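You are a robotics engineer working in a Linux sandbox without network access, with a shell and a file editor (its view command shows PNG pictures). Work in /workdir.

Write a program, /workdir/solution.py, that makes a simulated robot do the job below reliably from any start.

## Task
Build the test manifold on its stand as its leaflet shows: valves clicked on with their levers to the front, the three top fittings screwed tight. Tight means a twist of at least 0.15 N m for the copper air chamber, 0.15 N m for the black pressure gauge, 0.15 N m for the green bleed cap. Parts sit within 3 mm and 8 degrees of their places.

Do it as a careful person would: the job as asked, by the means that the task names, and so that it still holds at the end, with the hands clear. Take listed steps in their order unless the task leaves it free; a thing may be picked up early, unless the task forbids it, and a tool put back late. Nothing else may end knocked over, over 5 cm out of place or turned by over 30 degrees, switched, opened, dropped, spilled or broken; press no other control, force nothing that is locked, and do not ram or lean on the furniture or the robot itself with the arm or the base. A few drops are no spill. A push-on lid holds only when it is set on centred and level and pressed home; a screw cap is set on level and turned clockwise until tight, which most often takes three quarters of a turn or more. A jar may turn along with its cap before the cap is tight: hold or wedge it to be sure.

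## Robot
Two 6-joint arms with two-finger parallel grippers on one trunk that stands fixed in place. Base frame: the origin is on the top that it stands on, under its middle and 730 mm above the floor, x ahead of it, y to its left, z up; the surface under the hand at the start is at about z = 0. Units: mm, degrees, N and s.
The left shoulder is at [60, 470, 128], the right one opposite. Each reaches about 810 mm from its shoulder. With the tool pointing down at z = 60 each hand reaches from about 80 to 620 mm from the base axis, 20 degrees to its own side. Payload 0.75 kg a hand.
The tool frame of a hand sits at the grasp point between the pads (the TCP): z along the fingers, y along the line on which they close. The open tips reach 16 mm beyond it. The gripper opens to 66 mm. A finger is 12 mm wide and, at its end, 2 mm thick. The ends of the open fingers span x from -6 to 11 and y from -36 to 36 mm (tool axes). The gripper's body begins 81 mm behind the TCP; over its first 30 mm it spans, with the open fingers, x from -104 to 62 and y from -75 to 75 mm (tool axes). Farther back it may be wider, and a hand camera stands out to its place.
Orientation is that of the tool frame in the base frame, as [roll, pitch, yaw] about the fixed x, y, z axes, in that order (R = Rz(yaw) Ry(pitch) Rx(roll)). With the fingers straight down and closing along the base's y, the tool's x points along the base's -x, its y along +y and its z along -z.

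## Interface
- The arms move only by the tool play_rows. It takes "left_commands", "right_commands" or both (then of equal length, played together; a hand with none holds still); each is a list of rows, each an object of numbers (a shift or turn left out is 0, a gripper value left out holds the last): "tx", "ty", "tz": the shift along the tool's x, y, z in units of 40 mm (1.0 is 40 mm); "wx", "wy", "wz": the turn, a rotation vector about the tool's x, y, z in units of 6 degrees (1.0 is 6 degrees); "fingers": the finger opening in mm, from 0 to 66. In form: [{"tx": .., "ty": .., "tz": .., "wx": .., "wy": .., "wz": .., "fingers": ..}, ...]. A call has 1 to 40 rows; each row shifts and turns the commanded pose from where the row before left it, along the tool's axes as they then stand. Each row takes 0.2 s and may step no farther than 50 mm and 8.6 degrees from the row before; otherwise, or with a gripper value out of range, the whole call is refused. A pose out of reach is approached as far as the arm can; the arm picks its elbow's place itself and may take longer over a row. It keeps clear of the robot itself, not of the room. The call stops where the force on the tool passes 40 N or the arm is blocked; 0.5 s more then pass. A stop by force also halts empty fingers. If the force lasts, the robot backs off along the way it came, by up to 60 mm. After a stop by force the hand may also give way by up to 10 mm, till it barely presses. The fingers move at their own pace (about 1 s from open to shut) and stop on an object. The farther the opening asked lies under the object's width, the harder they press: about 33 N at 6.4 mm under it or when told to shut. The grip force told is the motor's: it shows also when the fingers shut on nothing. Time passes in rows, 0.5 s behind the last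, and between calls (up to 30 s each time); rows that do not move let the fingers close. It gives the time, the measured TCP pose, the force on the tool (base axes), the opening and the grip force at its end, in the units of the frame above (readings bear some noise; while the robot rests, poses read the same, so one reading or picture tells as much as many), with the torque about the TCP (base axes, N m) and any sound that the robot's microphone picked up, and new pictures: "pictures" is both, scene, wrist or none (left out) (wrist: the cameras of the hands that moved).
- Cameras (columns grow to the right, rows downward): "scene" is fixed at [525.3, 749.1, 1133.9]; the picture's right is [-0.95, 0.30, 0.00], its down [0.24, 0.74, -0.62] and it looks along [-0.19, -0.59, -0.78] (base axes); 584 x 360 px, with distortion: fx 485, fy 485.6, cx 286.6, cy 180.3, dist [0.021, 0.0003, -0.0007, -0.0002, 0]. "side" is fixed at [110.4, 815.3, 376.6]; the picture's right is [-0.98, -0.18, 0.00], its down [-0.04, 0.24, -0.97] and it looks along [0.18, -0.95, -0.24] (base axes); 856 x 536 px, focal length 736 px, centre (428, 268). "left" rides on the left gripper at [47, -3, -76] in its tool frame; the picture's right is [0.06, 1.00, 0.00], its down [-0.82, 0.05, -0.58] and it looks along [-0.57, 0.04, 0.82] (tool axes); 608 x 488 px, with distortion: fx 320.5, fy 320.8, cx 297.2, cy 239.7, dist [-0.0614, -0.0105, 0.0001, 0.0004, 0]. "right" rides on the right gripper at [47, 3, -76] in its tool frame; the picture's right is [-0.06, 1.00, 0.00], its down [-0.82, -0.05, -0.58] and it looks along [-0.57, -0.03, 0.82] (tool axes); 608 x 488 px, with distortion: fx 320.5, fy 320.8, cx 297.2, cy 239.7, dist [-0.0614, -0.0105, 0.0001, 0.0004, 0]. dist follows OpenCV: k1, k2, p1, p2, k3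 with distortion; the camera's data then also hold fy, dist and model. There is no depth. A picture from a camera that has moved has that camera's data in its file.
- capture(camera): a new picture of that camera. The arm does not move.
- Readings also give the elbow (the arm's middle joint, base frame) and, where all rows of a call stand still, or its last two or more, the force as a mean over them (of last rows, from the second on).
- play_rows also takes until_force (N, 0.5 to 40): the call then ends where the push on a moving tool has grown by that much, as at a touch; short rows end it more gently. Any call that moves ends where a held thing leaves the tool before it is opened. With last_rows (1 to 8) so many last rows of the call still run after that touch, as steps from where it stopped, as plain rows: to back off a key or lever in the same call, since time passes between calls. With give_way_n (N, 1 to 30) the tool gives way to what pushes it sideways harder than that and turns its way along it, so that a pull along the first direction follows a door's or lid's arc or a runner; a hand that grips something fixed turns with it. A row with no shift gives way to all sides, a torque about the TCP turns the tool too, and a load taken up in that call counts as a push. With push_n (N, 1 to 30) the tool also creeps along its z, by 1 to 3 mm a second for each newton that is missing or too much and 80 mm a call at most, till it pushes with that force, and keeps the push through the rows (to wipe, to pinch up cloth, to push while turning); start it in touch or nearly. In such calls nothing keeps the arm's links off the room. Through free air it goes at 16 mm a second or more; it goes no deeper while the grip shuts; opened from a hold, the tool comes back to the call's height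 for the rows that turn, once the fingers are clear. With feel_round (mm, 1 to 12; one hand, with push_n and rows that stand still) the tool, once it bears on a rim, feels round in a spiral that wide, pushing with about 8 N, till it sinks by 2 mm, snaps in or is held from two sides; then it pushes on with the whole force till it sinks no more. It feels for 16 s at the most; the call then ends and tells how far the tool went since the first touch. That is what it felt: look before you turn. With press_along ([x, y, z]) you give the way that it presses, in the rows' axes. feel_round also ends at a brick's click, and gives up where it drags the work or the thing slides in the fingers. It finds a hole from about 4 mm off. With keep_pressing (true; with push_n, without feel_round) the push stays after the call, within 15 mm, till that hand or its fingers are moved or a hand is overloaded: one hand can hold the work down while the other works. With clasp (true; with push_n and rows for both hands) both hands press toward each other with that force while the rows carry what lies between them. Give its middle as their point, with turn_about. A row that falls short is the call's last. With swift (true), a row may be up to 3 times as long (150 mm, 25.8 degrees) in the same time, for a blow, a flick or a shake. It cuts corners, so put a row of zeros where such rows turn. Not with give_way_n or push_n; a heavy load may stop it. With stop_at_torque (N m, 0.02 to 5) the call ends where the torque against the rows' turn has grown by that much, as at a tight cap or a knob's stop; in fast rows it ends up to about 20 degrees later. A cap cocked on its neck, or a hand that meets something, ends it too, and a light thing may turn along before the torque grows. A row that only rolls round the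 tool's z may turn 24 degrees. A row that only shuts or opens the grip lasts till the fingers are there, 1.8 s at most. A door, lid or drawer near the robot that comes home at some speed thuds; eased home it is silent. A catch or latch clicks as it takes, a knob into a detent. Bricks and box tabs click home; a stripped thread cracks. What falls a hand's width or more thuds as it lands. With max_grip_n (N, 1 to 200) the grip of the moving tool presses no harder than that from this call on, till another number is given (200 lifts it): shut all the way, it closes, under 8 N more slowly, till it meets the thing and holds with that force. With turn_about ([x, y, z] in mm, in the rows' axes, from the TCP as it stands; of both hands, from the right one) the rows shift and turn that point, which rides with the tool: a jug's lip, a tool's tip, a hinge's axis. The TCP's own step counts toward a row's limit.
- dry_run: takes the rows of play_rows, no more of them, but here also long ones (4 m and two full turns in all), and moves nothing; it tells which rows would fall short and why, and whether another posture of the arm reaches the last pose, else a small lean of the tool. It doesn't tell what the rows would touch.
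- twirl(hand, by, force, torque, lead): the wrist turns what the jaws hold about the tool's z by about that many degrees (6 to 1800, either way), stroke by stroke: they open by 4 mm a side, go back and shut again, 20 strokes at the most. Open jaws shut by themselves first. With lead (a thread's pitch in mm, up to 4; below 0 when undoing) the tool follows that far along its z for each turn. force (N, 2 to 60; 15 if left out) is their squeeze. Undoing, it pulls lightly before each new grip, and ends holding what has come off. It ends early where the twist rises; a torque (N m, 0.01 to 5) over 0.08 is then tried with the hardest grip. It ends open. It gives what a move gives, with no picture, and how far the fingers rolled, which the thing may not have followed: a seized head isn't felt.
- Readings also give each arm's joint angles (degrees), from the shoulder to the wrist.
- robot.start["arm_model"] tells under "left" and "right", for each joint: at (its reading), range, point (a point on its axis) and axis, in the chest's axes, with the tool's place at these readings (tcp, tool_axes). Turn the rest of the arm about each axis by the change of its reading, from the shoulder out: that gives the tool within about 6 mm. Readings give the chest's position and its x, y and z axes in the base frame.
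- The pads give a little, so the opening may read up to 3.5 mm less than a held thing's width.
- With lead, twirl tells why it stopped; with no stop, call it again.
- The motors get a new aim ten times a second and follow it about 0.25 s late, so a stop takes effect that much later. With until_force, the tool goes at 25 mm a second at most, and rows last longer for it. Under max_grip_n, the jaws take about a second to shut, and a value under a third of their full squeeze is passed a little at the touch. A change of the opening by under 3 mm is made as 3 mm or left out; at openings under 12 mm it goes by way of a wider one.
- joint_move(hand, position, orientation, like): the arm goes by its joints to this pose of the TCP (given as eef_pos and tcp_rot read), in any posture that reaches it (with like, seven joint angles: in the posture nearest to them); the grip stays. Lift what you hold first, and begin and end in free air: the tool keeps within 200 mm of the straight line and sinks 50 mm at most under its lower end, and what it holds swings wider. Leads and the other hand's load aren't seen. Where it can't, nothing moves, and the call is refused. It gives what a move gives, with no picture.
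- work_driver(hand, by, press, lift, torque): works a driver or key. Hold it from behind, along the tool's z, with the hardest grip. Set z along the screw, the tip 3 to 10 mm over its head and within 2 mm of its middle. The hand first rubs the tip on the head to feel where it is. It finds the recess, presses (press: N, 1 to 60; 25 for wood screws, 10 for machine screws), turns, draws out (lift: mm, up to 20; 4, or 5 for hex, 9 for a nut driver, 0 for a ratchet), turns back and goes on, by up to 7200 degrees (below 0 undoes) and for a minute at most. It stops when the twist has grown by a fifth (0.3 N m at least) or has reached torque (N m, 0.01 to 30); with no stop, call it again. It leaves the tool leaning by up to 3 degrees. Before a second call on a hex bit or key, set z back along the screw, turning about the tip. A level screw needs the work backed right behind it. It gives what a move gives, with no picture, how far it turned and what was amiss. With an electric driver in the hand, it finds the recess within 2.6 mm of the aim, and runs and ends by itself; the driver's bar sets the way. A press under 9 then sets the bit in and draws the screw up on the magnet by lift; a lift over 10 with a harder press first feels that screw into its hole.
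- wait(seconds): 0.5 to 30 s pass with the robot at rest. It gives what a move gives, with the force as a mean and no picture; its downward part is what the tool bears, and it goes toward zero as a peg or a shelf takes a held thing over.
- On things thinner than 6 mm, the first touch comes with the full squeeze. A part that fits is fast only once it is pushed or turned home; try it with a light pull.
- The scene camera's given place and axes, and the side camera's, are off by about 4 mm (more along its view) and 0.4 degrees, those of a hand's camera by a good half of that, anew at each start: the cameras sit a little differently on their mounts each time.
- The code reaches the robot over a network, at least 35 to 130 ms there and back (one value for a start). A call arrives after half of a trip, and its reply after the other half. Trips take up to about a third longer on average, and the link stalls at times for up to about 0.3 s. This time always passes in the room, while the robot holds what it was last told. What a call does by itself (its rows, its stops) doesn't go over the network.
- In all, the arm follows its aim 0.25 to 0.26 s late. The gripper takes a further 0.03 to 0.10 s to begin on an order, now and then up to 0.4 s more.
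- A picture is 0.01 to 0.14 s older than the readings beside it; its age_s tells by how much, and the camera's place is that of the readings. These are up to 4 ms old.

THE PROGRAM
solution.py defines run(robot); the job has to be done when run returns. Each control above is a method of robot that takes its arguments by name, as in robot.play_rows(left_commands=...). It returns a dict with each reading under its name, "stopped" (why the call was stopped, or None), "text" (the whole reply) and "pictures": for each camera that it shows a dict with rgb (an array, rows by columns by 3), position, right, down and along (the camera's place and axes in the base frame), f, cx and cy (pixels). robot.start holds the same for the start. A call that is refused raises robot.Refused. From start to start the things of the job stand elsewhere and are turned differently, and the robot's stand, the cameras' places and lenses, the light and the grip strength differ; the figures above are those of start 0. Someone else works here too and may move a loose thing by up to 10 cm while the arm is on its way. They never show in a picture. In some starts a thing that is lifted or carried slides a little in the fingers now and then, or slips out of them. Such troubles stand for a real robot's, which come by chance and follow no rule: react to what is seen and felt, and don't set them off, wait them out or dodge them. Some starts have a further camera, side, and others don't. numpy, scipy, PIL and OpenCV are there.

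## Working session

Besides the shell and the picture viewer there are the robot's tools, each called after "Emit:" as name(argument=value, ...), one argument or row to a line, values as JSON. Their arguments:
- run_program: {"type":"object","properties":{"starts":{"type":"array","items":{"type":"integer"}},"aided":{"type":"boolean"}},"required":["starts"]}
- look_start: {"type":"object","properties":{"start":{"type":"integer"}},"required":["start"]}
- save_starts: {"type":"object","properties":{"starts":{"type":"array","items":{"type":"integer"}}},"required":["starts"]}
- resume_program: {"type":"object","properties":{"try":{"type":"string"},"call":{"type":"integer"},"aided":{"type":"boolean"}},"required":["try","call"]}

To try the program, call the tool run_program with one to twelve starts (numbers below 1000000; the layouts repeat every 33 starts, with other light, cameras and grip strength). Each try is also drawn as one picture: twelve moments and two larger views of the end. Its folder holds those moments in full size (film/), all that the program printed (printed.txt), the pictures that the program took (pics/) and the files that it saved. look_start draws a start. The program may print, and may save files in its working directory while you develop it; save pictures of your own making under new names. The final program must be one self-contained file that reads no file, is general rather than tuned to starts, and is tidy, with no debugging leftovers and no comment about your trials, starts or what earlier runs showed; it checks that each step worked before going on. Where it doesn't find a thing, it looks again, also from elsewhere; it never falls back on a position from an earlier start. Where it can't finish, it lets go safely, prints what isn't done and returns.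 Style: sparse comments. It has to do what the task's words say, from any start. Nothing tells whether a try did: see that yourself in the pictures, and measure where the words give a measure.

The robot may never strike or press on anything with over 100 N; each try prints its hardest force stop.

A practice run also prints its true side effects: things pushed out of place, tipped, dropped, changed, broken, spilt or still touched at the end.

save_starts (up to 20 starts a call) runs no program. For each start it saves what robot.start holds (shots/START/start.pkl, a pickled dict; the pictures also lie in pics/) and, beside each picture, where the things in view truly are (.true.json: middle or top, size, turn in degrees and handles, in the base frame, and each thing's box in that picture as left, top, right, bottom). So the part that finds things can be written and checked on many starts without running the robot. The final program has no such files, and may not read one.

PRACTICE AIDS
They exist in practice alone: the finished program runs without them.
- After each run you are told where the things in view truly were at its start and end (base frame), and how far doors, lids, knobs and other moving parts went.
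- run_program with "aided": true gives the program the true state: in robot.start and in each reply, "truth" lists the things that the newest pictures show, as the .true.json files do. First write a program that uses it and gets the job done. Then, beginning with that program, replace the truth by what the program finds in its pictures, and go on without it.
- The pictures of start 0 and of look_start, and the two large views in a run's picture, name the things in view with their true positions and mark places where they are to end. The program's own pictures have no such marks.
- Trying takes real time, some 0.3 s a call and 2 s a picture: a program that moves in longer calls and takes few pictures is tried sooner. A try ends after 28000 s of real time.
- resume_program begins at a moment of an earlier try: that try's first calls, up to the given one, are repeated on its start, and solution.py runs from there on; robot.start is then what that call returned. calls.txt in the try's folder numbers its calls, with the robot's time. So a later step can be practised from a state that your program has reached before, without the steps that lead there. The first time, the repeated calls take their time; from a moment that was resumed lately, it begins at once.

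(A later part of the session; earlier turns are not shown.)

```bash
cd /workdir; cat src/j_plan.py src/i_room.py
```

```text
# ---------------------------------------------------------------- planning grasps

PAD = vec(2.0, 0, 8)
BACK, LIFT, SPARE, HOVER = 55.0, 45.0, 6.0, 14.0
THREAD, LEAD = 4.0, 1.35
CAMERA = vec(47, 0, -76)
ALONG_TUBE, OVER_LEVER = frame(ry(90), (0, 0, 2)), frame(None, (6.4, 0, 0))
# stretches to take a part by: their axis, their half width, and places along it with a cost each
VALVE_GRIPS = [(np.eye(4), 13.3, [(25, 0), (-25, 0)]), (np.eye(4), 15.9, [(-2, 0)]), (OVER_LEVER, 22.3, [(0, 0.8)])]
GRIPS = {
    'red': VALVE_GRIPS, 'yellow': VALVE_GRIPS, 'blue': VALVE_GRIPS,
    'pipe': [(np.eye(4), 7.6, [(33, 0), (-33, 0), (10, 0.1), (-10, 0.1)])],
    'sleeve': [(np.eye(4), 16.8, [(15, 0), (-15, 0)])],
    'header': [(ALONG_TUBE, 12.8, [(0, 0), (40, 1), (-40, 1)]), (np.eye(4), 13.1, [(-23, 0.2)])],
    'chamber': [(np.eye(4), 13.1, [(16, 0), (-6, 0.1)])],
    'gauge': [(np.eye(4), 24.7, [(9.5, 0)]), (np.eye(4), 11.2, [(-12, 0.4)])],
    'cap': [(np.eye(4), 15.1, [(10, 0), (7, 0.1)]), (np.eye(4), 11.1, [(-8, 0.2)])],
}
END_ON = {'pipe': 2.5, 'sleeve': 1.0, 'chamber': 1.0}
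MEETING_PLACES = [(215, 0, 215), (215, 90, 200), (215, -90, 200), (300, 130, 230), (180, 0, 300), (300, 60, 380)]


class Grasp:
    """A pose of the tool in a part's frame."""

    def __init__(self, pose, width, cost=0.0, key=None, axis=EZ, flat=False):
        self.pose, self.width, self.cost, self.key, self.axis, self.flat = pose, width, cost, key, axis, flat
        self.opening = min(66.0, width + 2 * SPARE)


def backed(T, far):
    return shifted(T, -far * T[:3, 2])


def list_grasps(thing):
    found, shape = [], thing.free_kind.shape
    for axis, radius, places in GRIPS[thing.sort]:
        hand = np.vstack([hand_points(2 * radius + 2.5), hand_points(2 * radius + 2 * SPARE)])
        radii = np.r_[BEAD_RADII * (BEADS[:, 2] < -45), BEAD_RADII + 2.5]
        for (place, cost), lean, depth in itertools.product(places, range(-165, 181, 15), (0, 3.5)):
            key, flat = (radius, place, lean, depth), axis is OVER_LEVER
            poses = [axis @ frame(R, place * EZ - R @ (PAD + depth * EZ))
                     for R in (rz(turn) @ ry(lean) @ DOWN for turn in ((90, 270) if flat else turns(24)))]
            end_on = abs(wrap(angle(apply(poses[0], CAMERA), axis[:3, 2]), 180))
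            cost += depth * (0.1 if radius < 10 else 0.3) + END_ON.get(thing.sort, 0) * max(0, 1 - end_on / 28)
            X = np.array([apply(T, hand) for T in poses[:1 if thing.round else 24]])
            gaps = clearance([(shape, np.eye(4))], X, radii, 2.0)
            found += [Grasp(T, 2 * radius, cost, key if thing.round else key + (k,), axis[:3, 2], flat)
                      for k, T in enumerate(poses) if gaps[0 if thing.round else k] > 0]
    return found


def strain_of(q):
    """A cost for postures near the joints' limits."""
    return max(0.0, 1 - slack(q) / 20) ** 2 + 0.15 * (q[3] / 90) ** 2 + 0.05 * (q[5] / 150) ** 4


class Planner:
    """Chooses the grasps by which a part gets from where it is to a goal, with handovers if need be."""

    def __init__(self, world, goal, barred=(), more=()):
        thing = goal.thing
        self.world, self.thing, self.goal, self.barred = world, thing, goal, barred
        thing.free_kind.grasps = self.grasps = getattr(thing.free_kind, 'grasps', None) or list_grasps(thing)
        self.rooms = {arm: Room(world, arm, [thing], beside=[]) for arm in world.arms.values()}
        self.reached, self.seats, self.onwards, self.finals, self.more = {}, {}, {}, {}, more

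    def ways(self, arm, grasp):
        if grasp.key is None or (arm, grasp.key) not in self.reached:
            self.reached[arm, grasp.key] = self.goal.ways(arm, grasp)
        return self.reached[arm, grasp.key]

    def floor(self, arm, grasp):
        """A lower bound on what seat gives."""
        return min([cost for cost, _ in self.ways(arm, grasp)], default=np.inf)

    def seat(self, arm, grasp):
        """The cost of setting the part in with this grasp, and the goal's variant for that."""
        if grasp.key is None or (arm, grasp.key) not in self.seats:
            self.seats[arm, grasp.key] = self.goal.best_way(self.rooms[arm], grasp, self.ways(arm, grasp))
        return self.seats[arm, grasp.key]

    def final_grasps(self, arm):
        """The grasps that may do for setting the part in, by a lower bound on their cost."""
        if arm not in self.finals:
            costs = [(grasp.cost + self.floor(arm, grasp), grasp) for grasp in self.grasps]
            self.finals[arm] = sorted((pair for pair in costs if pair[0] < 8), key=lambda pair: pair[0])
        return self.finals[arm]

    def best_final(self, arm):
        best = (10.0, None)
        for floor, grasp in self.final_grasps(arm):
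            if floor < best[0] and grasp.cost + self.seat(arm, grasp)[0] < best[0]:
                best = (grasp.cost + self.seat(arm, grasp)[0], grasp)
        return best

    def elbow_room(self, hold, grasp):
        """The gap between a hand that holds the part and one that comes to take it."""
        points = hand_points(grasp.opening)
        gap = 30.0
        for width, far, away in ((hold.width, 0, 0), (hold.opening, 0, 0), (hold.width, 25, 0), (hold.opening, 0, 25)):
            X = apply(backed(grasp.pose, far), hand_points(grasp.width) if width > hold.width else points)
            gap = min(gap, clearance(hand_solids(backed(hold.pose, away), width), X, 1.6 * BEAD_RADII, 12.0))
            if gap < 3:
                break
        return gap

    def meeting(self, giver, hold, grasp):
        """The cost of the best pose in the air for a handover, and that pose of the part."""
        taker, a, b = giver.mate, hold.pose[:3, 2], grasp.pose[:3, 2]
        level = rotv(swing(a - b, EY if giver.side == 'right' else -EY))
        ways = [rz(yaw) @ rx(tip) @ ry(roll) @ level for yaw in (0, 25, -25) for tip in (0, 30, -30) for roll in turns(12)]
        ways = [R for R in ways if max(R[2] @ a, R[2] @ b) < 0.2]
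        for k, place in enumerate(MEETING_PLACES):
            options = []
            for R in ways:
                T = frame(R, place - R @ grasp.pose[:3, 3])
                first = giver.joints_for(T @ hold.pose, 8)
                second = None if first is None else taker.joints_for(T @ grasp.pose, 8)
                if second is not None:
                    options.append((0.1 * k + strain_of(first) + strain_of(second), T, first, second))
            for cost, T, first, second in sorted(options, key=lambda option: option[0])[:6]:
                lines = [arm.line(backed(T @ g.pose, BACK), T @ g.pose, 4) for arm, g in ((giver, hold), (taker, grasp))]
                if None in lines:
                    continue
                points = apply(T, self.thing.kind.skin)
                if min(self.rooms[giver].gaps(lines[0][::2], 66).min(), self.rooms[taker].gaps(lines[1][::2], 66).min(),
                       clearance(self.rooms[giver].solids, points), points[:, 2].min() - 40) > 20:
                    return cost, T
        return np.inf, None

    def onward(self, arm, hold, passes):
        """The cheapest way on from a hold: its cost, and the other hand's grasp and the meeting if it is needed."""
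        best = (self.seat(arm, hold)[0], None, None)
        if passes == 0 or best[0] < 1:
            return best
        options = self.final_grasps(arm.mate)
        if passes > 1:
            floor, upright = 1 + self.best_final(arm)[0], hold.pose[:3, 2]
            options = options + [(floor + g.cost + 0.3 * abs(g.pose[2, 2]) + 0.1 * (1 + g.pose[:3, 2] @ upright), g)
                                 for g in self.grasps[::2] if abs(g.pose[2, 2]) < 0.6 and g.pose[:3, 2] @ upright < 0.1]
            options.sort(key=lambda pair: pair[0])
        tried = 0
        for floor, grasp in options:
            if 1 + floor + 0.15 >= best[0] or tried > (8 if best[0] < 10 else 30):
                break
            if (arm.mate, grasp.key) in self.barred or grasp.pose[:3, 2] @ hold.pose[:3, 2] > 0.5:
                continue
            gap = self.elbow_room(hold, grasp)
            if gap < 3:
                continue
            cost = 1 + grasp.cost + 0.7 * (1 - gap / 12) ** 2
            rest = self.onward_cached(arm.mate, grasp, passes - 1)
            tried += 0.25
            if cost + rest + 0.15 < min(best[0], 10):
                tried += 0.75
                extra, T = self.meeting(arm, hold, grasp)
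                if cost + rest + extra < best[0]:
                    best = (cost + rest + extra, grasp, T)
        return best

    def onward_cached(self, arm, grasp, passes):
        if (arm, grasp.key, passes) not in self.onwards:
            self.onwards[arm, grasp.key, passes] = self.onward(arm, grasp, passes)[0]
        return self.onwards[arm, grasp.key, passes]

    def reach_in(self, arm, grasp):
        """The cost of taking the part up from where it lies with this grasp, and the opening to come with."""
        T, room = self.thing.pose @ grasp.pose, Room(self.world, arm, [self.thing], list(self.more))
        lines = arm.line(backed(T, BACK), T, 3), arm.line(T, shifted(T, LIFT * EZ), 3)
        if None in lines:
            return np.inf, None
        for opening, least in ((grasp.opening, 1.5), (grasp.width + SPARE, -0.5)):
            gap = room.gaps(lines[0][-1:], opening, 10.0)[0]
            if gap > least:
                gap = min(gap, room.gaps(lines[0][:-1] + lines[1][1:], opening, 10.0).min())
            if gap > least:
                above = [q for q in (arm.joints_for(shifted(backed(T, BACK), z * EZ)) for z in (0, 40, 80)) if q is not None]
                cost = 0.8 * (1 - min(gap, 8) / 8) ** 2 + 0.6 * (1 - max(0, room.gaps(above, opening).min()) / 30) ** 2
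                return cost + 0.4 * (opening < grasp.opening) + 3 * (gap < 1.5), opening
        return np.inf, None

    def pick(self):
        """The best first grasp: its whole cost, the arm, the grasp and the opening."""
        options, pose = [], self.thing.pose
        floors = {arm: self.best_final(arm)[0] for arm in self.rooms}
        for grasp in self.grasps:
            T = pose @ grasp.pose
            lean = angle(T[:3, 2], -EZ)
            for arm in self.rooms if lean < 80 else ():
                q = None if (arm, grasp.key) in self.barred else arm.joints_for(T, 3)
                if q is not None:
                    cost = grasp.cost + (lean / 60) ** 2 + 0.5 * (T[2, 1] / 0.5) ** 2 + strain_of(q)
                    floor = min(max(self.floor(arm, grasp), floors[arm] - grasp.cost), 1.15 + floors[arm.mate], 2.3 + floors[arm])
                    options.append((cost + floor, cost, arm, grasp))
        best = (10.0, None, None, None)
        for floor, cost, arm, grasp in sorted(options, key=lambda option: option[0]):
            if floor >= best[0] - 0.1:
                break
            passes = 2 if best[1] is None or len(self.onwards) < 80 else 0
            if cost + (self.onwards.get((arm, grasp.key, 2), 0) if passes else self.floor(arm, grasp)) < best[0]:
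                extra, opening = self.reach_in(arm, grasp)
                if floor + extra < best[0] and cost + extra + self.onward_cached(arm, grasp, passes) < best[0]:
                    best = (cost + extra + self.onward_cached(arm, grasp, passes), arm, grasp, opening)
        return best


class Goal:
    """Where a part is to sit, and how far over that it starts to go in."""

    def __init__(self, thing, anchor, place, variants, entry=0.0, lean=60.0):
        self.thing, self.anchor, self.place, self.variants = thing, anchor, place, variants
        self.entry, self.lean = entry, lean
        self.threaded, self.clicks = (entry > 0 and thing.sort in sorts for sorts in (FITTINGS, VALVES))

    @property
    def pose(self):
        return self.anchor.pose @ self.place

    def nearest(self):
        """The variant to which the part's present pose is nearest."""
        R = self.pose[:3, :3].T @ self.thing.pose[:3, :3]
        return self.variants[(self.variants[:, :3, :3] * R).sum((1, 2)).argmax()]

    def error(self):
        """How far the part is beside and above its place, and by how much it is turned."""
        twist = twist_from(self.pose @ self.nearest(), self.thing.pose)
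        return norm(twist[:2]), twist[2], norm(twist[3:5] if self.thing.round else twist[3:])

    def turned(self, T, by):
        """A tool pose turned clockwise about the seat's line."""
        return turned(T, -by * EZ, self.pose[:3, 3])

    def sweep(self, room, T, opening, step=15):
        """How far back and how far on the hand is free to turn about the seat's line."""
        arm, ends = room.arm, []
        for sign in (-1, 1):
            path = [arm.joints_for(T)]
            while len(path) * step < 300:
                q = arm.joints_for(shifted(self.turned(T, sign * step * len(path)), 1.5 * EZ), 4)
                if q is None or np.abs(q - path[-1]).max() > 3 * step or room.gaps([q], opening, 10.0)[0] < 3:
                    break
                path.append(q)
            ends.append(sign * step * (len(path) - 1))
        return ends

    def ways(self, arm, grasp):
        """The best few variants that the arm reaches with this grasp, with their costs."""
        options = []
        for variant in self.variants[(self.variants[:, 2, :3] @ grasp.pose[:3, 2]) < -math.cos(math.radians(1.65 * self.lean))]:
            T = self.pose @ variant @ grasp.pose
            ends = [arm.joints_for(shifted(T, rise * EZ), 4) for rise in (-3, self.entry + HOVER)]
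            if ends[0] is not None and ends[1] is not None:
                cost = (angle(T[:3, 2], -EZ) / self.lean) ** 2 + strain_of(ends[0]) + strain_of(ends[1])
                low = apply(variant @ grasp.pose, PAD)[2] < 0 and self.thing.sort == 'sleeve'
                options.append((cost + 0.7 * (self.clicks and grasp.width > 30) + 0.8 * low, variant))
        options.sort(key=lambda option: option[0])
        return options[:4] + options[4::2 + 2 * self.threaded]

    def best_way(self, room, grasp, ways):
        """The cheapest of these ways in which the hand keeps clear."""
        arm, best = room.arm, (np.inf, None)
        for cost, variant in ways:
            if cost > best[0] - 0.05:
                break
            T = self.pose @ variant @ grasp.pose
            lines = arm.line(T, shifted(T, (self.entry + HOVER) * EZ), 3), arm.line(T, backed(T, 35), 3)
            gap = 0 if None in lines else room.gaps(lines[0][::2] + lines[1][1:], grasp.opening, 10.0).min()
            cost += 0.8 * (1 - gap / 10) ** 2
            if gap > 2 and cost < best[0] and self.threaded:
                low, high = self.sweep(room, shifted(T, THREAD * EZ), grasp.opening, 20)
                cost += np.inf if high - low < 40 else 50 / (high - low) + 0.3 * (high < 40) + 2 * (grasp.width < 24)
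            if gap > 2 and cost < best[0]:
                best = (cost, variant)
        return best

# ---------------------------------------------------------------- keeping clear

FINGER_BLOCKS = [FINGER, corners((-25, 24), (3, 26), (-75, -46))]


def hand_beads():
    """Balls that cover a hand: their middles, their radii and how they move with the opening."""
    fine, coarse = skin(FINGER, 3.5), np.vstack([skin(block, 9) for block in FINGER_BLOCKS])
    finger = np.vstack([FINGER, fine[fine[:, 2] > -14], coarse[coarse[:, 2] <= -14]])
    body = np.vstack([skin(corners(*block), 16) for block in HAND_BLOCKS])
    wrist = np.outer(np.arange(-230, -139, 22), EZ)
    radius = np.clip(-finger[:, 2] / 20, 0, 3)
    return (np.vstack([finger, finger * (1, -1, 1), body, wrist]),
            np.r_[radius, radius, [5] * len(body), [44] * len(wrist)],
            np.repeat([0.5, -0.5, 0], [len(finger), len(finger), len(body) + len(wrist)]))


BEADS, BEAD_RADII, BEAD_SLIDE = hand_beads()
FINGER_SOLIDS = {k: solid([block * (1, k, 1) for block in FINGER_BLOCKS]) for k in (1, -1)}
LINK = Shape().rod(-40, 340, 42, HIDDEN).done()
LINK_MARKS = np.linspace(0, 1, 9)[:, None]


def hand_points(gap):
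    return BEADS + np.outer(BEAD_SLIDE * gap, EY)


def hand_solids(T, gap):
    return [(HAND_SCREEN, T)] + [(shape, T @ frame(None, k * gap / 2 * EY)) for k, shape in FINGER_SOLIDS.items()]


def arm_solids(arm, q, gap):
    joints = chain(arm.side, q + arm.offsets)[2][1:4] + arm.base
    links = [(LINK, frame(rotv(swing(EZ, b - a)), a)) for a, b in zip(joints, joints[1:])]
    return hand_solids(arm.pose_at(q), gap) + links


class Room:
    """What one arm has to keep clear of."""

    def __init__(self, world, arm, without=(), beside=None):
        self.arm, mate = arm, arm.mate
        things = [t for t in world.known() if t not in without and t.holder is not arm]
        self.solids = [(t.kind.shape, t.pose) for t in things] + world.boards + world.obstacles
        self.solids += arm_solids(mate, mate.q, mate.gap) if beside is None else beside
        self.load = next((apply(t.local, t.kind.skin) for t in world.known() if t.holder is arm and t not in without),
                         np.zeros((0, 3)))

    def gaps(self, path, gap, limit=30.0):
        arm, hand = self.arm, np.vstack([hand_points(gap), self.load])
        radii = np.r_[BEAD_RADII, np.zeros(len(self.load)), [45] * 14]
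        X = []
        for q in path:
            shoulder, elbow, wrist = chain(arm.side, q + arm.offsets)[2][1:4] + arm.base
            X.append(np.vstack([apply(arm.pose_at(q), hand), elbow + LINK_MARKS * (wrist - elbow),
                                elbow + LINK_MARKS[:5] * (shoulder - elbow)]))
        X = np.array(X)
        return np.minimum(clearance(self.solids, X, radii, limit), (X[..., 2] - radii).min(1))

    def passable(self, a, b, gap, ends, margin):
        """Whether a straight joint move keeps the margin, which may shrink to that of the way's two ends."""
        n = 1 + int(np.abs((b - a) * (9, 9, 7, 4, 4, 2)).sum() / 22)
        path = a + np.outer(np.arange(1, n + 1) / n, b - a)
        tools = np.array([forward(self.arm.side, q)[:3, 3] for q in path])
        need = np.min([np.full(n, margin)] + [own + 0.1 * np.linalg.norm(tools - at, axis=1) for at, own in ends], 0) - 1
        order = np.argsort(np.arange(n) * 0.618034 % 1)
        return all((self.gaps(path[i], gap, margin + 1) >= need[i]).all() for i in np.split(order, [3, 9, 20, 40]) if len(i))

    def lifted(self, q, far):
        """A posture near q, most often higher and nearer to the shoulder."""
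        arm = self.arm
        T = arm.pose_at(q)
        way = RNG.normal(0, 0.5, 3) + 0.8 * EZ - 0.3 * T[:3, 2] + 0.3 * unit(SHOULDER[arm.side] - T[:3, 3])
        found = arm.joints_for(shifted(T, way * RNG.uniform(0.3, 1) * far), 2)
        return found if found is not None and np.abs(found - q).max() < 70 else q - RNG.uniform(0, far / 8) * EYE6[1]

    def route(self, goal, gap):
        """Stops for a free way from where the arm is to the goal, or None."""
        start = self.arm.q
        ends = [(forward(self.arm.side, q)[:3, 3], own) for q, own in zip((start, goal), self.gaps([start, goal], gap))]
        for margin, tries in ((22, 70), (12, 120), (7, 200)):
            def free(a, b):
                return self.passable(a, b, gap, ends, margin)

            if free(start, goal):
                return [goal]
            trees = [[start]], [[goal]]
            for k in range(tries):
                own, other = trees[k % 2], trees[1 - k % 2]
                stem = own[RNG.integers(len(own)) if k % 4 > 1 else 0]
                q = self.lifted(stem[-1], min(70 + 4 * k, RNG.uniform(80, 260)))
                if slack(q) > 0 and free(stem[-1], q):
                    own.append(stem + [q])
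                    for limb in other[:1] + sorted(other[1:], key=lambda limb: limb[-1][1])[:3]:
                        if free(q, limb[-1]):
                            stops = (own[-1] + limb[::-1])[::1 - 2 * (k % 2)]
                            for j in range(len(stops) - 2, 0, -1):
                                if free(stops[j - 1], stops[j + 1]):
                                    del stops[j]
                            return stops[1:]
        return None
```

```bash
cd /workdir; cat src/h_world.py src/f_parts.py
```

```text
# ---------------------------------------------------------------- what is known

ARM_DOUBT = np.r_[1.0, 0.3, 0.3, 3.0, 2.5, 3.0, 5, 5, 3, [0.7] * 3, [0.25] * 3]
WOBBLE = spread(0.45, 0.12)
MODEL_ERROR = spread(0.2, 0.3)
NUDGED = spread(6, 6, 2, 8, 8, 12)


def carry(R, origin, point):
    """Takes a twist about origin, in axes R, to the same about point in base axes."""
    return np.block([[R, np.radians(np.cross(R.T, point - origin)).T], [np.zeros((3, 3)), R]])


class Thing:
    def __init__(self, name, kinds, slot):
        self.name, self.sort, self.slot = name, name.split()[0], slice(slot, slot + 6)
        self.free_kind = kinds[self.sort]
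        self.held_kind = kinds.get('held ' + self.sort, self.free_kind)
        self.round = self.sort in ('pipe', 'sleeve') + FITTINGS
        spins = turns(24) if self.round else (0, 180) if self.sort == 'header' else (0,)
        flips = (0, 180) if self.sort in ('pipe', 'sleeve') else (0,)
        self.symmetries = np.array([frame(rz(a) @ rx(b)) for a in spins for b in flips])
        self.local, self.holder, self.seated = None, None, False
        self.grasp, self.gap, self.last_seen = None, 0.0, None

    @property
    def kind(self):
        return self.free_kind if self.holder is None else self.held_kind

    @property
    def pose(self):
        return self.local if self.holder is None else self.holder.pose @ self.local


class World:
    """A Kalman filter over both arms' errors and all things' poses, fed by the hand cameras."""

    def __init__(self, robot):
        self.robot, self.kinds = robot, make_kinds()
        self.arms = {side: Arm(robot, side) for side in SHOULDER}
        self.slots = {'left': 0, 'right': 21}
        names = ['stand', 'pipe 1', 'pipe 2', 'pipe 3', 'header', 'red', 'yellow', 'blue',
                 'chamber', 'gauge', 'cap', 'sleeve 1', 'sleeve 2']
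        self.things = {name: Thing(name, self.kinds, 42 + 6 * k) for k, name in enumerate(names)}
        self.stand = self.things['stand']
        self.cov = np.zeros((42 + 6 * len(names),) * 2)
        self.wood, self.last_q, self.boards, self.table = {}, {}, [], None
        self.left, self.right = self.arms['left'], self.arms['right']
        self.left.mate, self.right.mate = self.right, self.left
        for side, arm in self.arms.items():
            k = self.slots[side]
            self.cov[k:k + 15, k:k + 15] = np.diag(ARM_DOUBT ** 2)
            self.cov[k + 15:k + 21, k + 15:k + 21] = WOBBLE
            self.last_q[side] = arm.q
            self.find_mount(arm, robot.start['pictures'][side])
        self.put(self.stand, frame(None, (340, -145, 0)), spread(30, 45, 0.01, 0.01, 0.01, 2))

    def find_mount(self, arm, shot):
        """Where the camera sits on the hand, from the fingers' edges."""
        photo, shape = Photo(shot), Shape()
        self.wood[arm.side] = photo.wood
        photo.pose = inv(arm.pose) @ photo.told
        for k in (1, -1):
            shift = k * arm.gap / 2 * EY - photo.pose[:3, 3]
            shape.block(FINGER * (1, k, 1) + shift, DARK).rod(3, 26, 15, HIDDEN, (20, 0, -53) + shift, k * EY)
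            shape.block(corners((-25, 24), (3 * k, 26 * k), (-75, -46)) + shift, HIDDEN)
        T, shape = frame(None, photo.pose[:3, 3]), shape.done()
        fit = max((Fit(shape, [photo], shifted(T, d), T, spread(2.3, 0.25), (14, 14, 10, 8, 6, 4, 3, 3))
                   for d in [np.zeros(3), *4.5 * sphere_points(12)]), key=Fit.worth)
        trace('mount', arm.side, fit)
        arm.mount = T @ inv(fit.pose) @ photo.pose

    def known(self):
        return [thing for thing in self.things.values() if thing.local is not None]

    def lost(self):
        return [thing for thing in self.things.values() if thing.local is None]

    @property
    def obstacles(self):
        return FIXTURES if self.table is None else self.table.solids

    def lose(self, thing):
        thing.last_seen, thing.seated = thing.pose[:3, 3] * (1, 1, 0), False
        self.put(thing, None, spread(0))

    def put(self, thing, local, cov, holder=None, ties=None):
        """Gives a thing a new place; ties tell how that place moves with the other unknowns."""
        thing.local, thing.holder = local, holder
        ties = np.zeros((6, len(self.cov))) if ties is None else ties
        shared = ties @ self.cov
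        self.cov[thing.slot], self.cov[:, thing.slot] = shared, shared.T
        self.cov[thing.slot, thing.slot] = shared @ ties.T + cov

    def put_on_stand(self, thing, pose, cov):
        ties = np.zeros((6, len(self.cov)))
        ties[:, self.stand.slot] = carry(np.eye(3), self.stand.pose[:3, 3], pose[:3, 3])
        self.put(thing, pose, cov, ties=ties)

    def put_down(self, thing, cov):
        self.put(thing, thing.pose, cov, ties=self.tool_rates(thing.holder, thing.holder.q, thing.pose[:3, 3]))

    def loosen(self, thing, cov):
        self.cov[thing.slot, thing.slot] += cov

    def tool_rates(self, arm, q, point):
        T, axes, points = chain(arm.side, q + arm.offsets)
        A, k = np.zeros((6, len(self.cov))), self.slots[arm.side]
        A[:, k:k + 6] = np.vstack([np.radians(np.cross(axes, point - points - arm.base)).T, axes.T])
        A[:3, k + 6:k + 9] = np.eye(3)
        A[:, k + 15:k + 21] = carry(np.eye(3), T[:3, 3], point)
        return A

    def rates(self, photo, thing):
        """How the thing's pose, seen from the photo's camera, moves with each unknown."""
        arm, point = photo.arm, thing.pose[:3, 3]
        A, k = -self.tool_rates(arm, photo.q, point), self.slots[arm.side]
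        A[:, k + 9:k + 15] = -carry(arm.pose_at(photo.q)[:3, :3], photo.pose[:3, 3], point)
        if thing.holder is None:
            A[:, thing.slot] = np.eye(6)
        else:
            A += self.tool_rates(thing.holder, thing.holder.q, point)
            A[:, thing.slot] = carry(thing.holder.pose[:3, :3], point, point)
        return A

    def correct(self, step):
        for side, arm in self.arms.items():
            d = step[self.slots[side]:]
            arm.offsets, arm.base, arm.wobble = arm.offsets + d[:6], arm.base + d[6:9], arm.wobble + d[15:21]
            arm.mount = moved(arm.mount, d[9:15])
        for thing in self.known():
            thing.local = moved(thing.local, step[thing.slot])

    def fade(self, arm, q):
        """The part of an arm's error that no model holds fades as the arm moves away."""
        keep = math.exp(-norm(q - self.last_q[arm.side]) / 25)
        s = slice(self.slots[arm.side] + 15, self.slots[arm.side] + 21)
        arm.wobble, self.last_q[arm.side] = arm.wobble * keep, q
        self.cov[s] *= keep
        self.cov[:, s] *= keep
        self.cov[s, s] += (1 - keep ** 2) * WOBBLE

    def develop(self, arm, shot):
        photo = Photo(shot, level=self.wood[arm.side])
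        other = arm.mate
        photo.arm, photo.q, photo.gap = arm, arm.q, arm.gap
        photo.beside = other.q, other.gap
        self.fade(other, other.q)
        self.recall(photo)
        for shape, T in photo.screens[:2]:
            photo.blank_out(shape, T, photo.map)
        photo.left = photo.map.copy()
        if not any(thing.holder is other for thing in self.known()):
            for shape, T in photo.screens[2:]:
                photo.blank_out(shape, T, photo.left)
        return photo

    def recall(self, photo):
        self.fade(photo.arm, photo.q)
        self.aim(photo)

    def aim(self, photo):
        """Sets the photo's camera, and the hands that hide things from it, by the present estimate."""
        own, far = photo.arm.pose_at(photo.q), photo.arm.mate.pose_at(photo.beside[0])
        photo.pose = own @ photo.arm.mount
        photo.screens = [(shape, T @ frame(None, k * gap / 2 * EY)) for T, gap in ((own, photo.gap), (far, photo.beside[1]))
                         for k, shape in FINGER_SCREENS.items()] + [(HAND_SCREEN, far)]

    def around(self, thing, T):
        scene = [(t.kind.shape, t.pose) for t in self.known() if t is not thing] + self.boards
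        return [(shape, U) for shape, U in scene if norm(U[:3, 3] - T[:3, 3]) < 150 + shape.radius]

    def in_view(self, photo, thing):
        """The share of a thing that a photo should show."""
        cloud = thing.kind.skin
        X = apply(inv(photo.pose) @ thing.pose, cloud[::1 + len(cloud) // 60])
        shown = (X[:, 2] > 25) & photo.within(photo.to_pixels(X))
        if shown.any():
            shown &= photo.cast(photo.screens + self.around(thing, thing.pose), unit(X))[0] > np.linalg.norm(X, axis=1) - 3
        return float(shown.mean())

    def measure(self, photo, thing, leeway=0 * EYE6):
        """Fits the thing in the photo, near to where it is expected."""
        A, kind, mean = self.rates(photo, thing), thing.kind, thing.pose
        cov = A @ self.cov @ A.T + A[:, thing.slot] @ leeway @ A[:, thing.slot].T + MODEL_ERROR
        doubt = math.sqrt(np.trace(cov[:3, :3]) + np.trace(cov[3:, 3:]) * (kind.shape.radius / 100) ** 2)
        pixels = doubt * photo.f[0] / max(norm(mean[:3, 3] - photo.pose[:3, 3]), 100)
        starts = [mean]
        if pixels > 7:
            poses = moved(mean, draws(cov, 2000 if pixels > 30 else 400))
            near = np.linalg.inv(np.linalg.inv(cov) + np.linalg.inv(spread(8, 8)))
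            starts = [polish(kind, [photo], poses[kind.evidence(photo, poses)[0].argmax()], near)[0], mean]
        reaches, others = (10, 7, 5, 4, 3, 3) if pixels > 3.5 else (5, 4, 3, 3), self.around(thing, mean)
        best = max((Fit(kind.shape, [photo], T, mean, cov, reaches, others) for T in starts), key=Fit.worth)
        axis = best.pose[:3, 2]
        steps = int(min(4, math.sqrt(axis @ cov[3:, 3:] @ axis) / 2.4)) * (thing.sort in VALVES)
        spun = [moved(best.pose, np.r_[0, 0, 0, 6 * k * axis]) for k in range(-steps, steps + 1) if k]
        return max([best] + [Fit(kind.shape, [photo], T, mean, cov, (7, 5, 4, 3), others) for T in spun], key=Fit.worth)

    def absorb(self, photo, thing, fit):
        blunt = np.linalg.inv(np.eye(6) + fit.info @ MODEL_ERROR)
        info, pull = blunt @ fit.info, blunt @ fit.pull
        camera, total = photo.pose, np.zeros(len(self.cov))
        for _ in range(3):
            back = camera @ inv(photo.pose)
            A = np.kron(np.eye(2), back[:3, :3]) @ self.rates(photo, thing)
            gain = self.cov @ A.T @ np.linalg.inv(np.eye(6) + info @ A @ self.cov @ A.T)
            step = gain @ (pull - info @ (twist_from(fit.pose, back @ thing.pose) - A @ total))
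            self.correct(step - total)
            self.aim(photo)
            total = step
        self.cov -= gain @ info @ A @ self.cov
        self.cov = (self.cov + self.cov.T) / 2

    def observe(self, photo, thing, leeways=()):
        """Takes in what the photo shows of the thing; False if it is not there, None if out of sight."""
        if self.in_view(photo, thing) < 0.2:
            return None
        fit, taken = self.measure(photo, thing), 0 * EYE6
        for leeway in leeways:
            if fit.share < 0.8 or fit.surprise > 3:
                wider = self.measure(photo, thing, leeway)
                if wider.worth() > 1.25 * fit.worth() + 2 or (fit.surprise > 4 and wider.worth() > 0.9 * fit.worth()):
                    fit, taken = wider, leeway
        trace('observe', thing.name + '*' * bool(taken.any()), fit)
        if fit.points < 12:
            return None
        if fit.share < (0.38 if thing.sort == 'sleeve' else 0.45) or fit.surprise > 6:
            return False
        self.loosen(thing, taken)
        self.absorb(photo, thing, fit)
        return True

    def observe_built(self, photo, but=None):
        for thing in self.known():
            if thing is not but and (thing is self.stand or thing.seated):
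                self.observe(photo, thing)

    def check_loose(self, photo):
        """Gives up the places of loose parts that the photo shows to be gone."""
        for thing in self.known():
            if thing is not self.stand and thing.holder is None and not thing.seated:
                score, seen = thing.kind.evidence(photo, thing.pose[None])
                if score[0] < 0.3 * seen[0] and self.in_view(photo, thing) > 0.7 \
                        and self.observe(photo, thing, [NUDGED]) is False:
                    trace('gone', thing.name)
                    self.lose(thing)

    def calibrate(self, photos):
        """Fixes the stand and each arm's errors, beginning with the clearest picture."""
        for arm in self.right, self.left:
            def clearness(photo):
                self.recall(photo)
                return self.measure(photo, self.stand).worth() if self.in_view(photo, self.stand) > 0.6 else 0

            for photo in sorted((photo for photo in photos if photo.arm is arm), key=clearness, reverse=True):
                self.recall(photo)
                self.observe(photo, self.stand)

    def refine(self, photos, things):
        for photo in photos:
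            self.recall(photo)
            for thing in things:
                self.observe(photo, thing)

    def judge(self, thing, photos, T):
        kind = thing.kind
        views = sorted(photos, key=lambda photo: -kind.evidence(photo, T[None])[1][0])[:4]
        fit = Fit(kind.shape, views, T, T, spread(6, 15), (7, 5, 4, 3, 3), self.around(thing, T))
        score, seen = evidence(kind, photos, fit.pose[None])[:, 0]
        fit.paint, fit.merit = score / max(seen, 1), score * fit.share ** 0.5
        trace('find', thing.name, fit)
        return fit

    def find(self, thing, photos, cells):
        """Searches the photos for a thing whose place is not known."""
        kind, fits = thing.kind, []
        for part, count in ((cells & ~self.table.on_stand, 4), (cells & self.table.on_stand, 2)):
            fits += [self.judge(thing, photos, T) for T, _ in candidates(kind, photos, ground_of(part), 2 * count)[:count]]
        if not fits:
            return False
        twins = max(fits, key=lambda fit: fit.merit).pose @ kind.twins[1:]
        for k in np.argsort(-evidence(kind, photos, twins)[0])[:3 if len(twins) > 8 else 1]:
            fits.append(self.judge(thing, photos, polish(kind, photos, twins[k], spread(2, 6), (1, 0.5))[0]))
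        best = max(fits, key=lambda fit: fit.merit * (fit.paint > 0.4 and fit.share > 0.5))
        trace('best', thing.name, best)
        if best.paint <= 0.4 or best.share <= 0.5:
            return False
        self.put(thing, best.pose, 4 * np.linalg.inv(best.info + np.linalg.inv(spread(3, 8))) + spread(1.5, 2))
        return True

    def chart(self, photos):
        """Maps the table, and finds the boards and the pipes in their cups."""
        for photo in photos:
            self.recall(photo)
        self.table = Table(photos, self.stand)
        pipes = [thing for thing in self.lost() if thing.sort == 'pipe']
        for board in BOARDS:
            T = find_board(photos, *board)
            if T is not None:
                self.boards.append((board_shape(*board[1:]), T))
                for pipe, (x, y) in zip(pipes, board[3]):
                    if self.judge(pipe, photos, T @ frame(None, (x, y, 62))).paint > 0.3:
                        self.put(pipe, T @ frame(None, (x, y, 62)), spread(2, 2, 0.4, 1, 1, 1))

    def find_lost(self, photos):
        """Searches the photos for all that has no known place."""
        lost = self.lost()
        for photo in photos:
            self.recall(photo)
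        for thing in self.known():
            self.explain(thing, photos)
        cells = ndimage.binary_dilation(carve(photos)[0][..., :4].any(2), np.ones((3, 3))) & self.table.open
        for thing in lost:
            if self.find(thing, photos, cells):
                self.explain(thing, photos)
        self.table.account_for([(thing.kind.shape, thing.pose) for thing in self.known()])
        self.refine(photos, [thing for thing in lost if thing.local is not None])

    def explain(self, thing, photos):
        if thing is not self.stand:
            for photo in photos:
                photo.blank_out(thing.kind.shape, thing.pose, photo.left)


def trace(*a):
    pass

# ---------------------------------------------------------------- parts

PITCH = 80.0
VALVES = 'red', 'yellow', 'blue'
FITTINGS = 'cap', 'gauge', 'chamber'


def sphere_points(n):
    k = np.arange(n) + 0.5
    z, a = 1 - 2 * k / n, k * math.pi * (3 - math.sqrt(5))
    return np.stack([np.sqrt(1 - z * z) * np.cos(a), np.sqrt(1 - z * z) * np.sin(a), z], 1)


def turns(n, period=360):
    return np.arange(n) * period / n


class Kind:
    """What a sort of thing looks like from all sides, and the ways in which it can lie."""

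    VIEWS = sphere_points(90)

    def __init__(self, shape, keys, rests, dots=80, twins=(rx(0), rx(180))):
        self.shape, self.keys = shape.done(), keys
        self.rests, self.twins = np.array(rests), np.array([frame(R) for R in twins])
        stencils = [self.stencil(view, dots) for view in self.VIEWS]
        self.points, self.paints, self.areas = (np.array(a) for a in zip(*stencils))
        self.inner = dots
        self.skin = np.vstack([skin(piece, 8) for piece in shape.pieces if np.ptp(piece, axis=0).min() > 0.1])

    def stencil(self, view, dots):
        shape = self.shape
        u = unit(np.cross(view, EZ))
        axes = np.array([u, np.cross(view, u)])
        flat = (shape.cloud - shape.middle) @ axes.T
        step = math.sqrt(np.prod(np.ptp(flat, axis=0)) / (5 * dots))
        grid = np.stack(np.meshgrid(*(np.arange(a - 3 * step, b + 3 * step, step)
                                      for a, b in zip(flat.min(0), flat.max(0)))), -1)
        eye = shape.middle + 600 * view
        rays = unit(grid.reshape(-1, 2) @ axes - 600 * view)
        far, paint, _ = shape.cast(eye, rays)
        air = ~np.isfinite(far).reshape(grid.shape[:2])
        gap, nearest = ndimage.distance_transform_edt(air, return_indices=True)
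        nearest = np.ravel_multi_index(nearest, air.shape).ravel()
        inner, ring = np.flatnonzero(~air), np.flatnonzero((gap > 1.2) & (gap < 2.5))
        i = np.concatenate([a[(np.arange(n) * 0.618034 % 1 * len(a)).astype(int)]
                            for a, n in ((inner, dots), (ring, dots // 2))])
        return eye + rays[i] * far[nearest[i], None], paint[nearest[i]] + air.ravel()[i] * (HIDDEN + 1), \
            len(inner) * step ** 2

    def evidence(self, photo, poses):
        """For each pose: the area of well-painted surface less that of ill-painted, and the area in view."""
        M = (inv(photo.pose) @ poses).astype(np.float32)
        score, seen = np.zeros((2, len(M)))
        uv = photo.to_pixels(M[:, :3, 3])
        margin = -self.shape.radius * photo.f[0] / np.maximum(M[:, 2:3, 3], 30) / 2
        i = np.flatnonzero((M[:, 2, 3] > 20) & photo.within(uv, margin))
        R, t = M[i, :3, :3], M[i, :3, 3]
        k = ((-np.einsum('nij,ni->nj', R, t) - self.shape.middle) @ self.VIEWS.T).argmax(1)
        cells = photo.cells_at(self.points[k].astype(np.float32) @ R.transpose(0, 2, 1) + t[:, None])
        weight = self.areas[k] * np.clip(350 / np.maximum(t[:, 2], 1), 0, 1) ** 2 / self.inner
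        score[i] = EVIDENCE[cells, self.paints[k]].sum(1) * weight
        seen[i] = (cells[:, :self.inner] != BLANK).sum(1) * weight
        return score, seen


def rests(upright, lying, spins=1, yaws=16):
    poses = [frame(rz(a) @ rx(flip), (0, 0, upright)) for flip in (0, 180) for a in turns(1 if spins == 1 else 12)]
    return poses + [frame(rz(a) @ ry(90) @ rz(b), (0, 0, lying)) for a in turns(yaws) for b in turns(spins)]


def valve_kind(paint):
    shape = Shape().rod(-35, -15.2, 13.3, BRASS).rod(15.2, 35, 13.3, BRASS)
    shape.lathe([(-15.2, 13.3), (-10.4, 15.9), (5.9, 15.9), (15.2, 13.3)], paint)
    shape.block(corners((21.5, 28.7), (-6.5, 6.5), (-8.1, 26.4)), paint).rod(15, 21.5, 3, HOLE, axis=EX)
    twins = [rz(a) @ rx(b) for a in turns(16) for b in (0, 180)]
    return Kind(shape.disc(35, 9.2, HOLE).disc(-35, 9.2, HOLE), [paint], rests(35, 15, 8), 160, twins)


def stand_kind():
    shape = Shape().block(corners((-38.8, 38.8), (-109.8, 109.8), (0, 12)), STEEL)
    for y, paint in ((PITCH, RED), (0, YELLOW), (-PITCH, BLUE)):
        shape.block([rz(a) @ (14, 0, z) + y * EY for a in turns(6) for z in (11.9, 29.6)], BRASS)
        shape.rod(29.6, 48.8, 7.5, COPPER, y * EY).disc(12.1, 6.9, paint, (-28.3, y, 0))
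    for k in (1, -1):
        shape.block(corners((-11.1, 11.1), (k * 109.8, k * 131.7), (0, 4.8)), STEEL)
        shape.rod(4.8, 6.4, 4.8, WHITE, k * 122.1 * EY)
    return Kind(shape, [STEEL], [np.eye(4)], 300)


def header_kind():
    shape = Shape().rod(-99.6, 99.6, 12.6, BRASS, (0, 0, 2), EX)
    for x in (-PITCH, 0, PITCH):
        shape.rod(-32, 2, 13.1, BRASS, x * EX).rod(2, 20.3, 10.3, BRASS, x * EX).rod(20.3, 32, 5.1, BRASS, x * EX)
        shape.disc(-32, 8.5, HOLE, x * EX)
    poses = [frame(rz(a) @ rx(b), (0, 0, z)) for a in turns(18, 180) for b, z in ((0, 32), (90, 13), (-90, 13))]
    return Kind(shape, [BRASS], poses, 200, [rx(a) for a in turns(8)])


def oval(a, b, z0, z1):
    return [(a * math.cos(t), b * math.sin(t), z) for t in np.radians(turns(20)) for z in (z0, z1)]


def make_kinds():
    held = Shape().block(oval(17, 15.5, -27, 27), DARK).block(oval(9.2, 8.4, -27.1, 27.1), HOLE)
    pipe = Shape().rod(-50, 50, 7.6, COPPER).disc(50, 6.7, HOLE).disc(-50, 6.7, HOLE)
    sleeve = Shape().rod(-27, 27, 16.8, DARK).disc(27, 9.2, HOLE).disc(-27, 9.2, HOLE)
    chamber = Shape().rod(-38.5, -24.5, 11, BRASS).disc(-38.5, 6.5, HOLE)
    chamber.lathe([(-24.5, 11.1), (-16, 13.1), (29, 13.1), (34.5, 10.3), (38.8, 3.5)], COPPER)
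    gauge = Shape().rod(-19, -1.2, 11.2, BRASS).rod(-1.2, 19, 24.7, DARK).disc(19.1, 22.1, WHITE).disc(-19, 6.5, HOLE)
    cap = Shape().rod(-14, 1, 11.1, BRASS).lathe([(1, 15), (12, 15.1), (14, 14.2)], GREEN).disc(-14, 6.5, HOLE)
    return {
        'stand': stand_kind(), 'header': header_kind(),
        'red': valve_kind(RED), 'yellow': valve_kind(YELLOW), 'blue': valve_kind(BLUE),
        'pipe': Kind(pipe, [COPPER], rests(50, 8)[1:14]), 'sleeve': Kind(sleeve, [DARK], rests(27, 16)[1:10]),
        'held sleeve': Kind(held, [DARK], rests(27, 16)),
        'chamber': Kind(chamber, [COPPER], rests(38.5, 13.5, yaws=24), 120),
        'gauge': Kind(gauge, [WHITE, DARK], rests(19, 22), 120),
        'cap': Kind(cap, [GREEN], rests(14, 14)),
    }


CUPS = [(3, 40), (59, 40), (115, 40)]
# each board: where to seek it, its pegs' height, its pegs, its cups
BOARDS = [((230, 470, 20, 270), 30, [(-121, 40), (-56, 40), (-96, -42), (28, -42), (103, -42)], CUPS),
          ((230, 470, -500, -260), 21, [(-80, 41), (0, 41), (79, 41), (-89.5, -40), (4.5, -40), (98.5, -40)], [])]


def board_shape(height, pegs, cups):
    shape = Shape().block(corners((-145, 145), (-75, 75), (0, 12)), WOOD)
    for x, y in pegs:
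        shape.rod(12, height, 7, WOOD, (x, y, 0))
    for x, y in cups:
        shape.rod(12, 29, 13, WOOD, (x, y, 0))
    return shape.done()


FINGER = np.array([[8.4, 0, 16.1], [8.4, 2.2, 16.1], [-1.5, 0, 16.3], [-1.5, 2.2, 16.3],
                   [18.5, 4, -33], [17.5, 22.4, -30], [-24.4, 6.3, -47], [-24, 22, -40]])


def finger_shape(k, paint):
    grown = FINGER + (FINGER - FINGER.mean(0)) * vec(0.1, 0.1, 0.03) * (paint == HIDDEN)
    shape = Shape().block(grown * (1, k, 1), paint).rod(3, 26, 15, HIDDEN, (20, 0, -53), k * EY)
    return shape.block(corners((-25, 24), (3 * k, 26 * k), (-75, -46)), HIDDEN).done()


HAND_BLOCKS = [((-25, 22), (-75, 75), (-93, -70)), ((-28, 22), (-30, 30), (-130, -90)),
               ((-104, -28), (-26, 26), (-128, -85)), ((22, 62), (-22, 22), (-93, -70))]


def hand_shape():
    shape = Shape().rod(-230, -130, 36, HIDDEN)
    for block in HAND_BLOCKS:
        shape.block(corners(*block), HIDDEN)
    return shape.done()


FINGER_SCREENS = {k: finger_shape(k, HIDDEN) for k in (1, -1)}
HAND_SCREEN = hand_shape()
```

```bash
cd /workdir; cat dev/harness.py | head -120; cat dev/lib.py; ls runs/029_start0 | head -50
```

```text
# ======== dev harness
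import pickle, glob, time, os, sys, traceback, gzip
np.set_printoptions(suppress=True,precision=2,linewidth=200)
LOG=open('log.txt','w');T0=time.time()
def log(*a):
    print(*[np.round(x,2) if isinstance(x,(np.ndarray,float)) else x for x in a],file=LOG,flush=True)
class Rec:
    def __init__(s,robot): s.r=robot;s.start=robot.start;s.Refused=robot.Refused;s.n=0;s.last=robot.start;s.calls=[];s.fmax=0
    def __getattr__(s,name):
        f=getattr(s.r,name)
        def g(**k):
            r=f(**k);s.n+=1
            if 'time' in r: s.last=r
            s.calls.append((s.n,name,{a:b for a,b in k.items() if 'commands' not in a},{a:b for a,b in r.items() if a not in('pictures','truth')}))
            return r
        return g
    def dump(s): pickle.dump(s.calls,open('calls.pkl','wb'))
def state(j):
    w=j.world;r=w.robot;t=w.table
    return {'n':r.n,'key':(r.last['time'],r.last['left_joint angles'],r.last['right_joint angles']),'cov':w.cov,'wood':w.wood,'last_q':w.last_q,
        'boards':[T for _,T in w.boards],'arms':{s:{k:v for k,v in a.__dict__.items() if k not in('robot','mate')} for s,a in w.arms.items()},
        'things':{n:(x.local,x.holder and x.holder.side,x.grasp and x.grasp.__dict__,x.gap,x.seated,x.last_seen) for n,x in w.things.items()},
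        'table':(t.heights,t.on_stand,t.open,t.sure,[T for _,T in t.fixtures[3:]]),'placed':{k:v.name for k,v in j.placed.items()},'clicked':[x.name for x in j.clicked]}
def checkpoint(tag):
    r=J[0].world.robot
    pickle.dump(state(J[0]),gzip.open('ck_%s_%d.pkl'%(tag,r.n),'wb',1));log('checkpoint',tag,r.n,r.last['time'],'real %.0f cpu %.0f'%(time.time()-T0,time.process_time()));r.dump()
def job_from(robot,st):
    fm=World.find_mount;World.find_mount=lambda *a:None;robot.start=dict(robot.start,pictures={'left':0,'right':0})
    j=Job(robot);World.find_mount=fm;w=j.world;w.cov,w.wood,w.last_q=st['cov'],st['wood'],st['last_q']
    w.boards=[(board_shape(*b[1:]),T) for b,T in zip(BOARDS,st['boards'])]
    for k,a in w.arms.items(): a.__dict__.update({n:v for n,v in st['arms'][k].items() if n!='friction'})
    for n,(l,h,*o) in st['things'].items(): x=w.things[n];x.local,x.holder=l,h and w.arms[h];g,x.gap,x.seated,x.last_seen=o;x.grasp=Grasp(None,0);x.grasp.__dict__.update(g if isinstance(g,dict) else {})
    t=w.table=Table.__new__(Table);t.heights,t.on_stand,t.open,t.sure,L=st['table'];t.fixtures=FIXTURES+[(LEAFLET,T) for T in L];t.account_for([])
    j.placed={k:w.things[v] for k,v in st['placed'].items()};j.clicked={w.things[n] for n in st['clicked']}
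    return j
def restore(robot):
    s=robot.start;start=os.getcwd().split('start')[-1];o=[]
    for f in glob.glob('/workdir/runs/*_start%s/ck_*.pkl'%start):
        try: st=pickle.load(gzip.open(f,'rb'))
        except Exception: continue
        o.append((abs(st['key'][0]-s['time'])+np.abs(np.subtract(st['key'][2],s['right_joint angles'])).sum()+np.abs(np.subtract(st['key'][1],s['left_joint angles'])).sum(),f,st))
    best=min(o,key=lambda x:x[0]);log('restored',best[:2]);robot.n=best[2]['n']
    return job_from(robot,best[2])
def draw(w,ph,name):
    im=np.clip(ph.soft/256*125/np.exp(ph.wood[2]),0,255).astype(np.uint8)
    ts=w.known();sc=[(t.kind.shape,t.pose) for t in ts]+w.boards
    for i in range(len(ts)):
        if not ph.within(ph.project(ts[i].pose[:3,3]),-100): continue
        c=ph.match(ph.contour(sc+ph.screens,i),3)
        for u,o,t in zip(c['uv'],c['offset'],c['trust']):
            cv2.circle(im,tuple(int(x) for x in u*16),12,(0,255,0) if t>.3 and abs(o)<1.3 else (255,0,255) if t>.3 else (0,255,255),-1,cv2.LINE_AA,4)
    cv2.imwrite(name+'.jpg',im[...,::-1])
J=[None];NP=[0];OB=[]
def trace(what,*a):
    if what=='reply':
        r=a[1];x=[l for l in r['text'].split('\n') if not l.startswith(('left_','right_','time','chest')) and 'picture' not in l.lower() and 'joints allow' not in l and 'stops so far' not in l]
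        if x: log('  reply',a[0],r['time'],' | '.join(x)[:200])
    elif what=='photo':
        NP[0]+=1;draw(J[0].world,a[0],'p%03d_%s'%(NP[0],a[1]));log('  photo',NP[0],a[1],'call',J[0].world.robot.n,*OB[-7:]);OB.clear()
    elif what=='observe':
        f=a[1];OB.append('%s %.2f/%.0f/%.1f'%(a[0].replace(' ',''),f.share,f.points,f.surprise))
    elif what=='best': log('  best',a[0],'%.2f/%.2f'%(a[1].share,a[1].paint),a[1].pose[:3,3],a[1].pose[:3,2])
    elif what=='checkpoint': checkpoint(a[0])
    elif what=='survey':
        log('lost',[t.name for t in J[0].world.lost()],'stand',J[0].world.stand.pose[:2,3]);checkpoint('survey')
    elif what=='TROUBLE':
        log('TROUBLE',a[0],'call',J[0].world.robot.n,[f.name for f in traceback.extract_tb(sys.exc_info()[2])][1:]);checkpoint('trouble')
    elif what=='mount': log('  mount',a[0],a[1].share)
    elif what=='leaflet': log('  leaflet',a[0],a[1] is not None and a[1][:2,3])
    elif what not in('find','board','rest'): log(' ',what,*a)
def boot(robot):
    robot=Rec(robot)
    if robot.start['time']>0.5: J[0]=restore(robot)
    else: J[0]=Job(robot);J[0].survey()
    return J[0]
def run(robot):
    job=boot(robot)
    try:
        if job.placed or any(t.holder for t in job.world.known()): job.make_room=lambda:None
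        job.build()
    except job.mishaps as m: log('STOPPED',m);print('Stopped:',m)
    except Exception: log('CRASH',traceback.format_exc());job.world.robot.dump();raise
    job.leave();job.world.robot.dump()
    log('END',job.left_to_do(),'calls',job.world.robot.n,'real %.0f cpu %.0f'%(time.time()-T0,time.process_time()))
import glob as _g
from common import *
for _f in sorted(_g.glob('/workdir/src/[a-y]_*.py')): exec(compile(open(_f).read(),_f,'exec'))
PAL=np.array([(120,90,60),(200,160,0),(255,110,30),(255,0,0),(255,255,0),(0,60,255),(0,200,0),(0,0,0),(255,255,255),(90,140,170),(255,0,255),(128,128,128),(60,0,60)],np.float32)
def classes(ph): return (ODDS[ph.cells(ph.soft)]@PAL).astype(np.uint8)
def readT(r,h): return frame(Rot.from_euler('xyz',r[h+'_tcp_rot'],degrees=True).as_matrix(),r[h+'_eef_pos'])
def overlay(ph,scene,k=2,ks=None,reach=3,gain=None):
    im=up(np.clip(ph.rgb*(gain or 125/np.exp(ph.wood[2])),0,255).astype(np.uint8),k)
    for i in (range(len(scene)) if ks is None else ks):
        c=ph.match(ph.contour(scene,i),reach)
        for u,o,t in zip(c['uv'],c['offset'],c['trust']):
            cv2.circle(im,tuple(int(x) for x in((u+.5)*k-.5)*16),14,(0,255,0) if t>.3 and abs(o)<1.2 else (255,0,255) if t>.3 else (0,255,255),-1,cv2.LINE_AA,4)
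    return im
class Fake:
    def __init__(s,st): s.start=st;s.n=0
def from_ck(f):
    import gzip
    src=open('/workdir/dev/harness.py').read();exec(src[src.index('def job_from'):src.index('def restore')],globals())
    r=Fake(load(0));r.Refused=KeyError
    return job_from(r,pickle.load(gzip.open(_g.glob(f)[-1],'rb')))
calls.pkl
calls.txt
ck_hover_109.pkl
ck_hover_160.pkl
ck_hover_220.pkl
ck_hover_250.pkl
ck_hover_289.pkl
ck_hover_334.pkl
ck_hover_382.pkl
ck_hover_447.pkl
ck_hover_532.pkl
ck_hover_734.pkl
ck_step1_132.pkl
ck_step2_182.pkl
ck_step3_239.pkl
ck_step4_280.pkl
ck_step5_305.pkl
ck_step6_356.pkl
ck_step7_425.pkl
ck_step8_485.pkl
ck_step9_782.pkl
ck_survey_36.pkl
ck_trouble_359.pkl
ck_trouble_434.pkl
ck_trouble_48.pkl
ck_trouble_493.pkl
ck_trouble_728.pkl
ck_trouble_787.pkl
ck_trouble_795.pkl
ck_trouble_802.pkl
ck_trouble_809.pkl
ck_trouble_816.pkl
ck_trouble_823.pkl
ck_trouble_830.pkl
ck_trouble_837.pkl
film
film.png
log.txt
p001_sight.jpg
p002_load.jpg
p003_search.jpg
p004_search.jpg
p005_search.jpg
p006_sight.jpg
p007_load.jpg
p008_load.jpg
p009_sight.jpg
p010_sight.jpg
p011_load.jpg
p012_load.jpg
```

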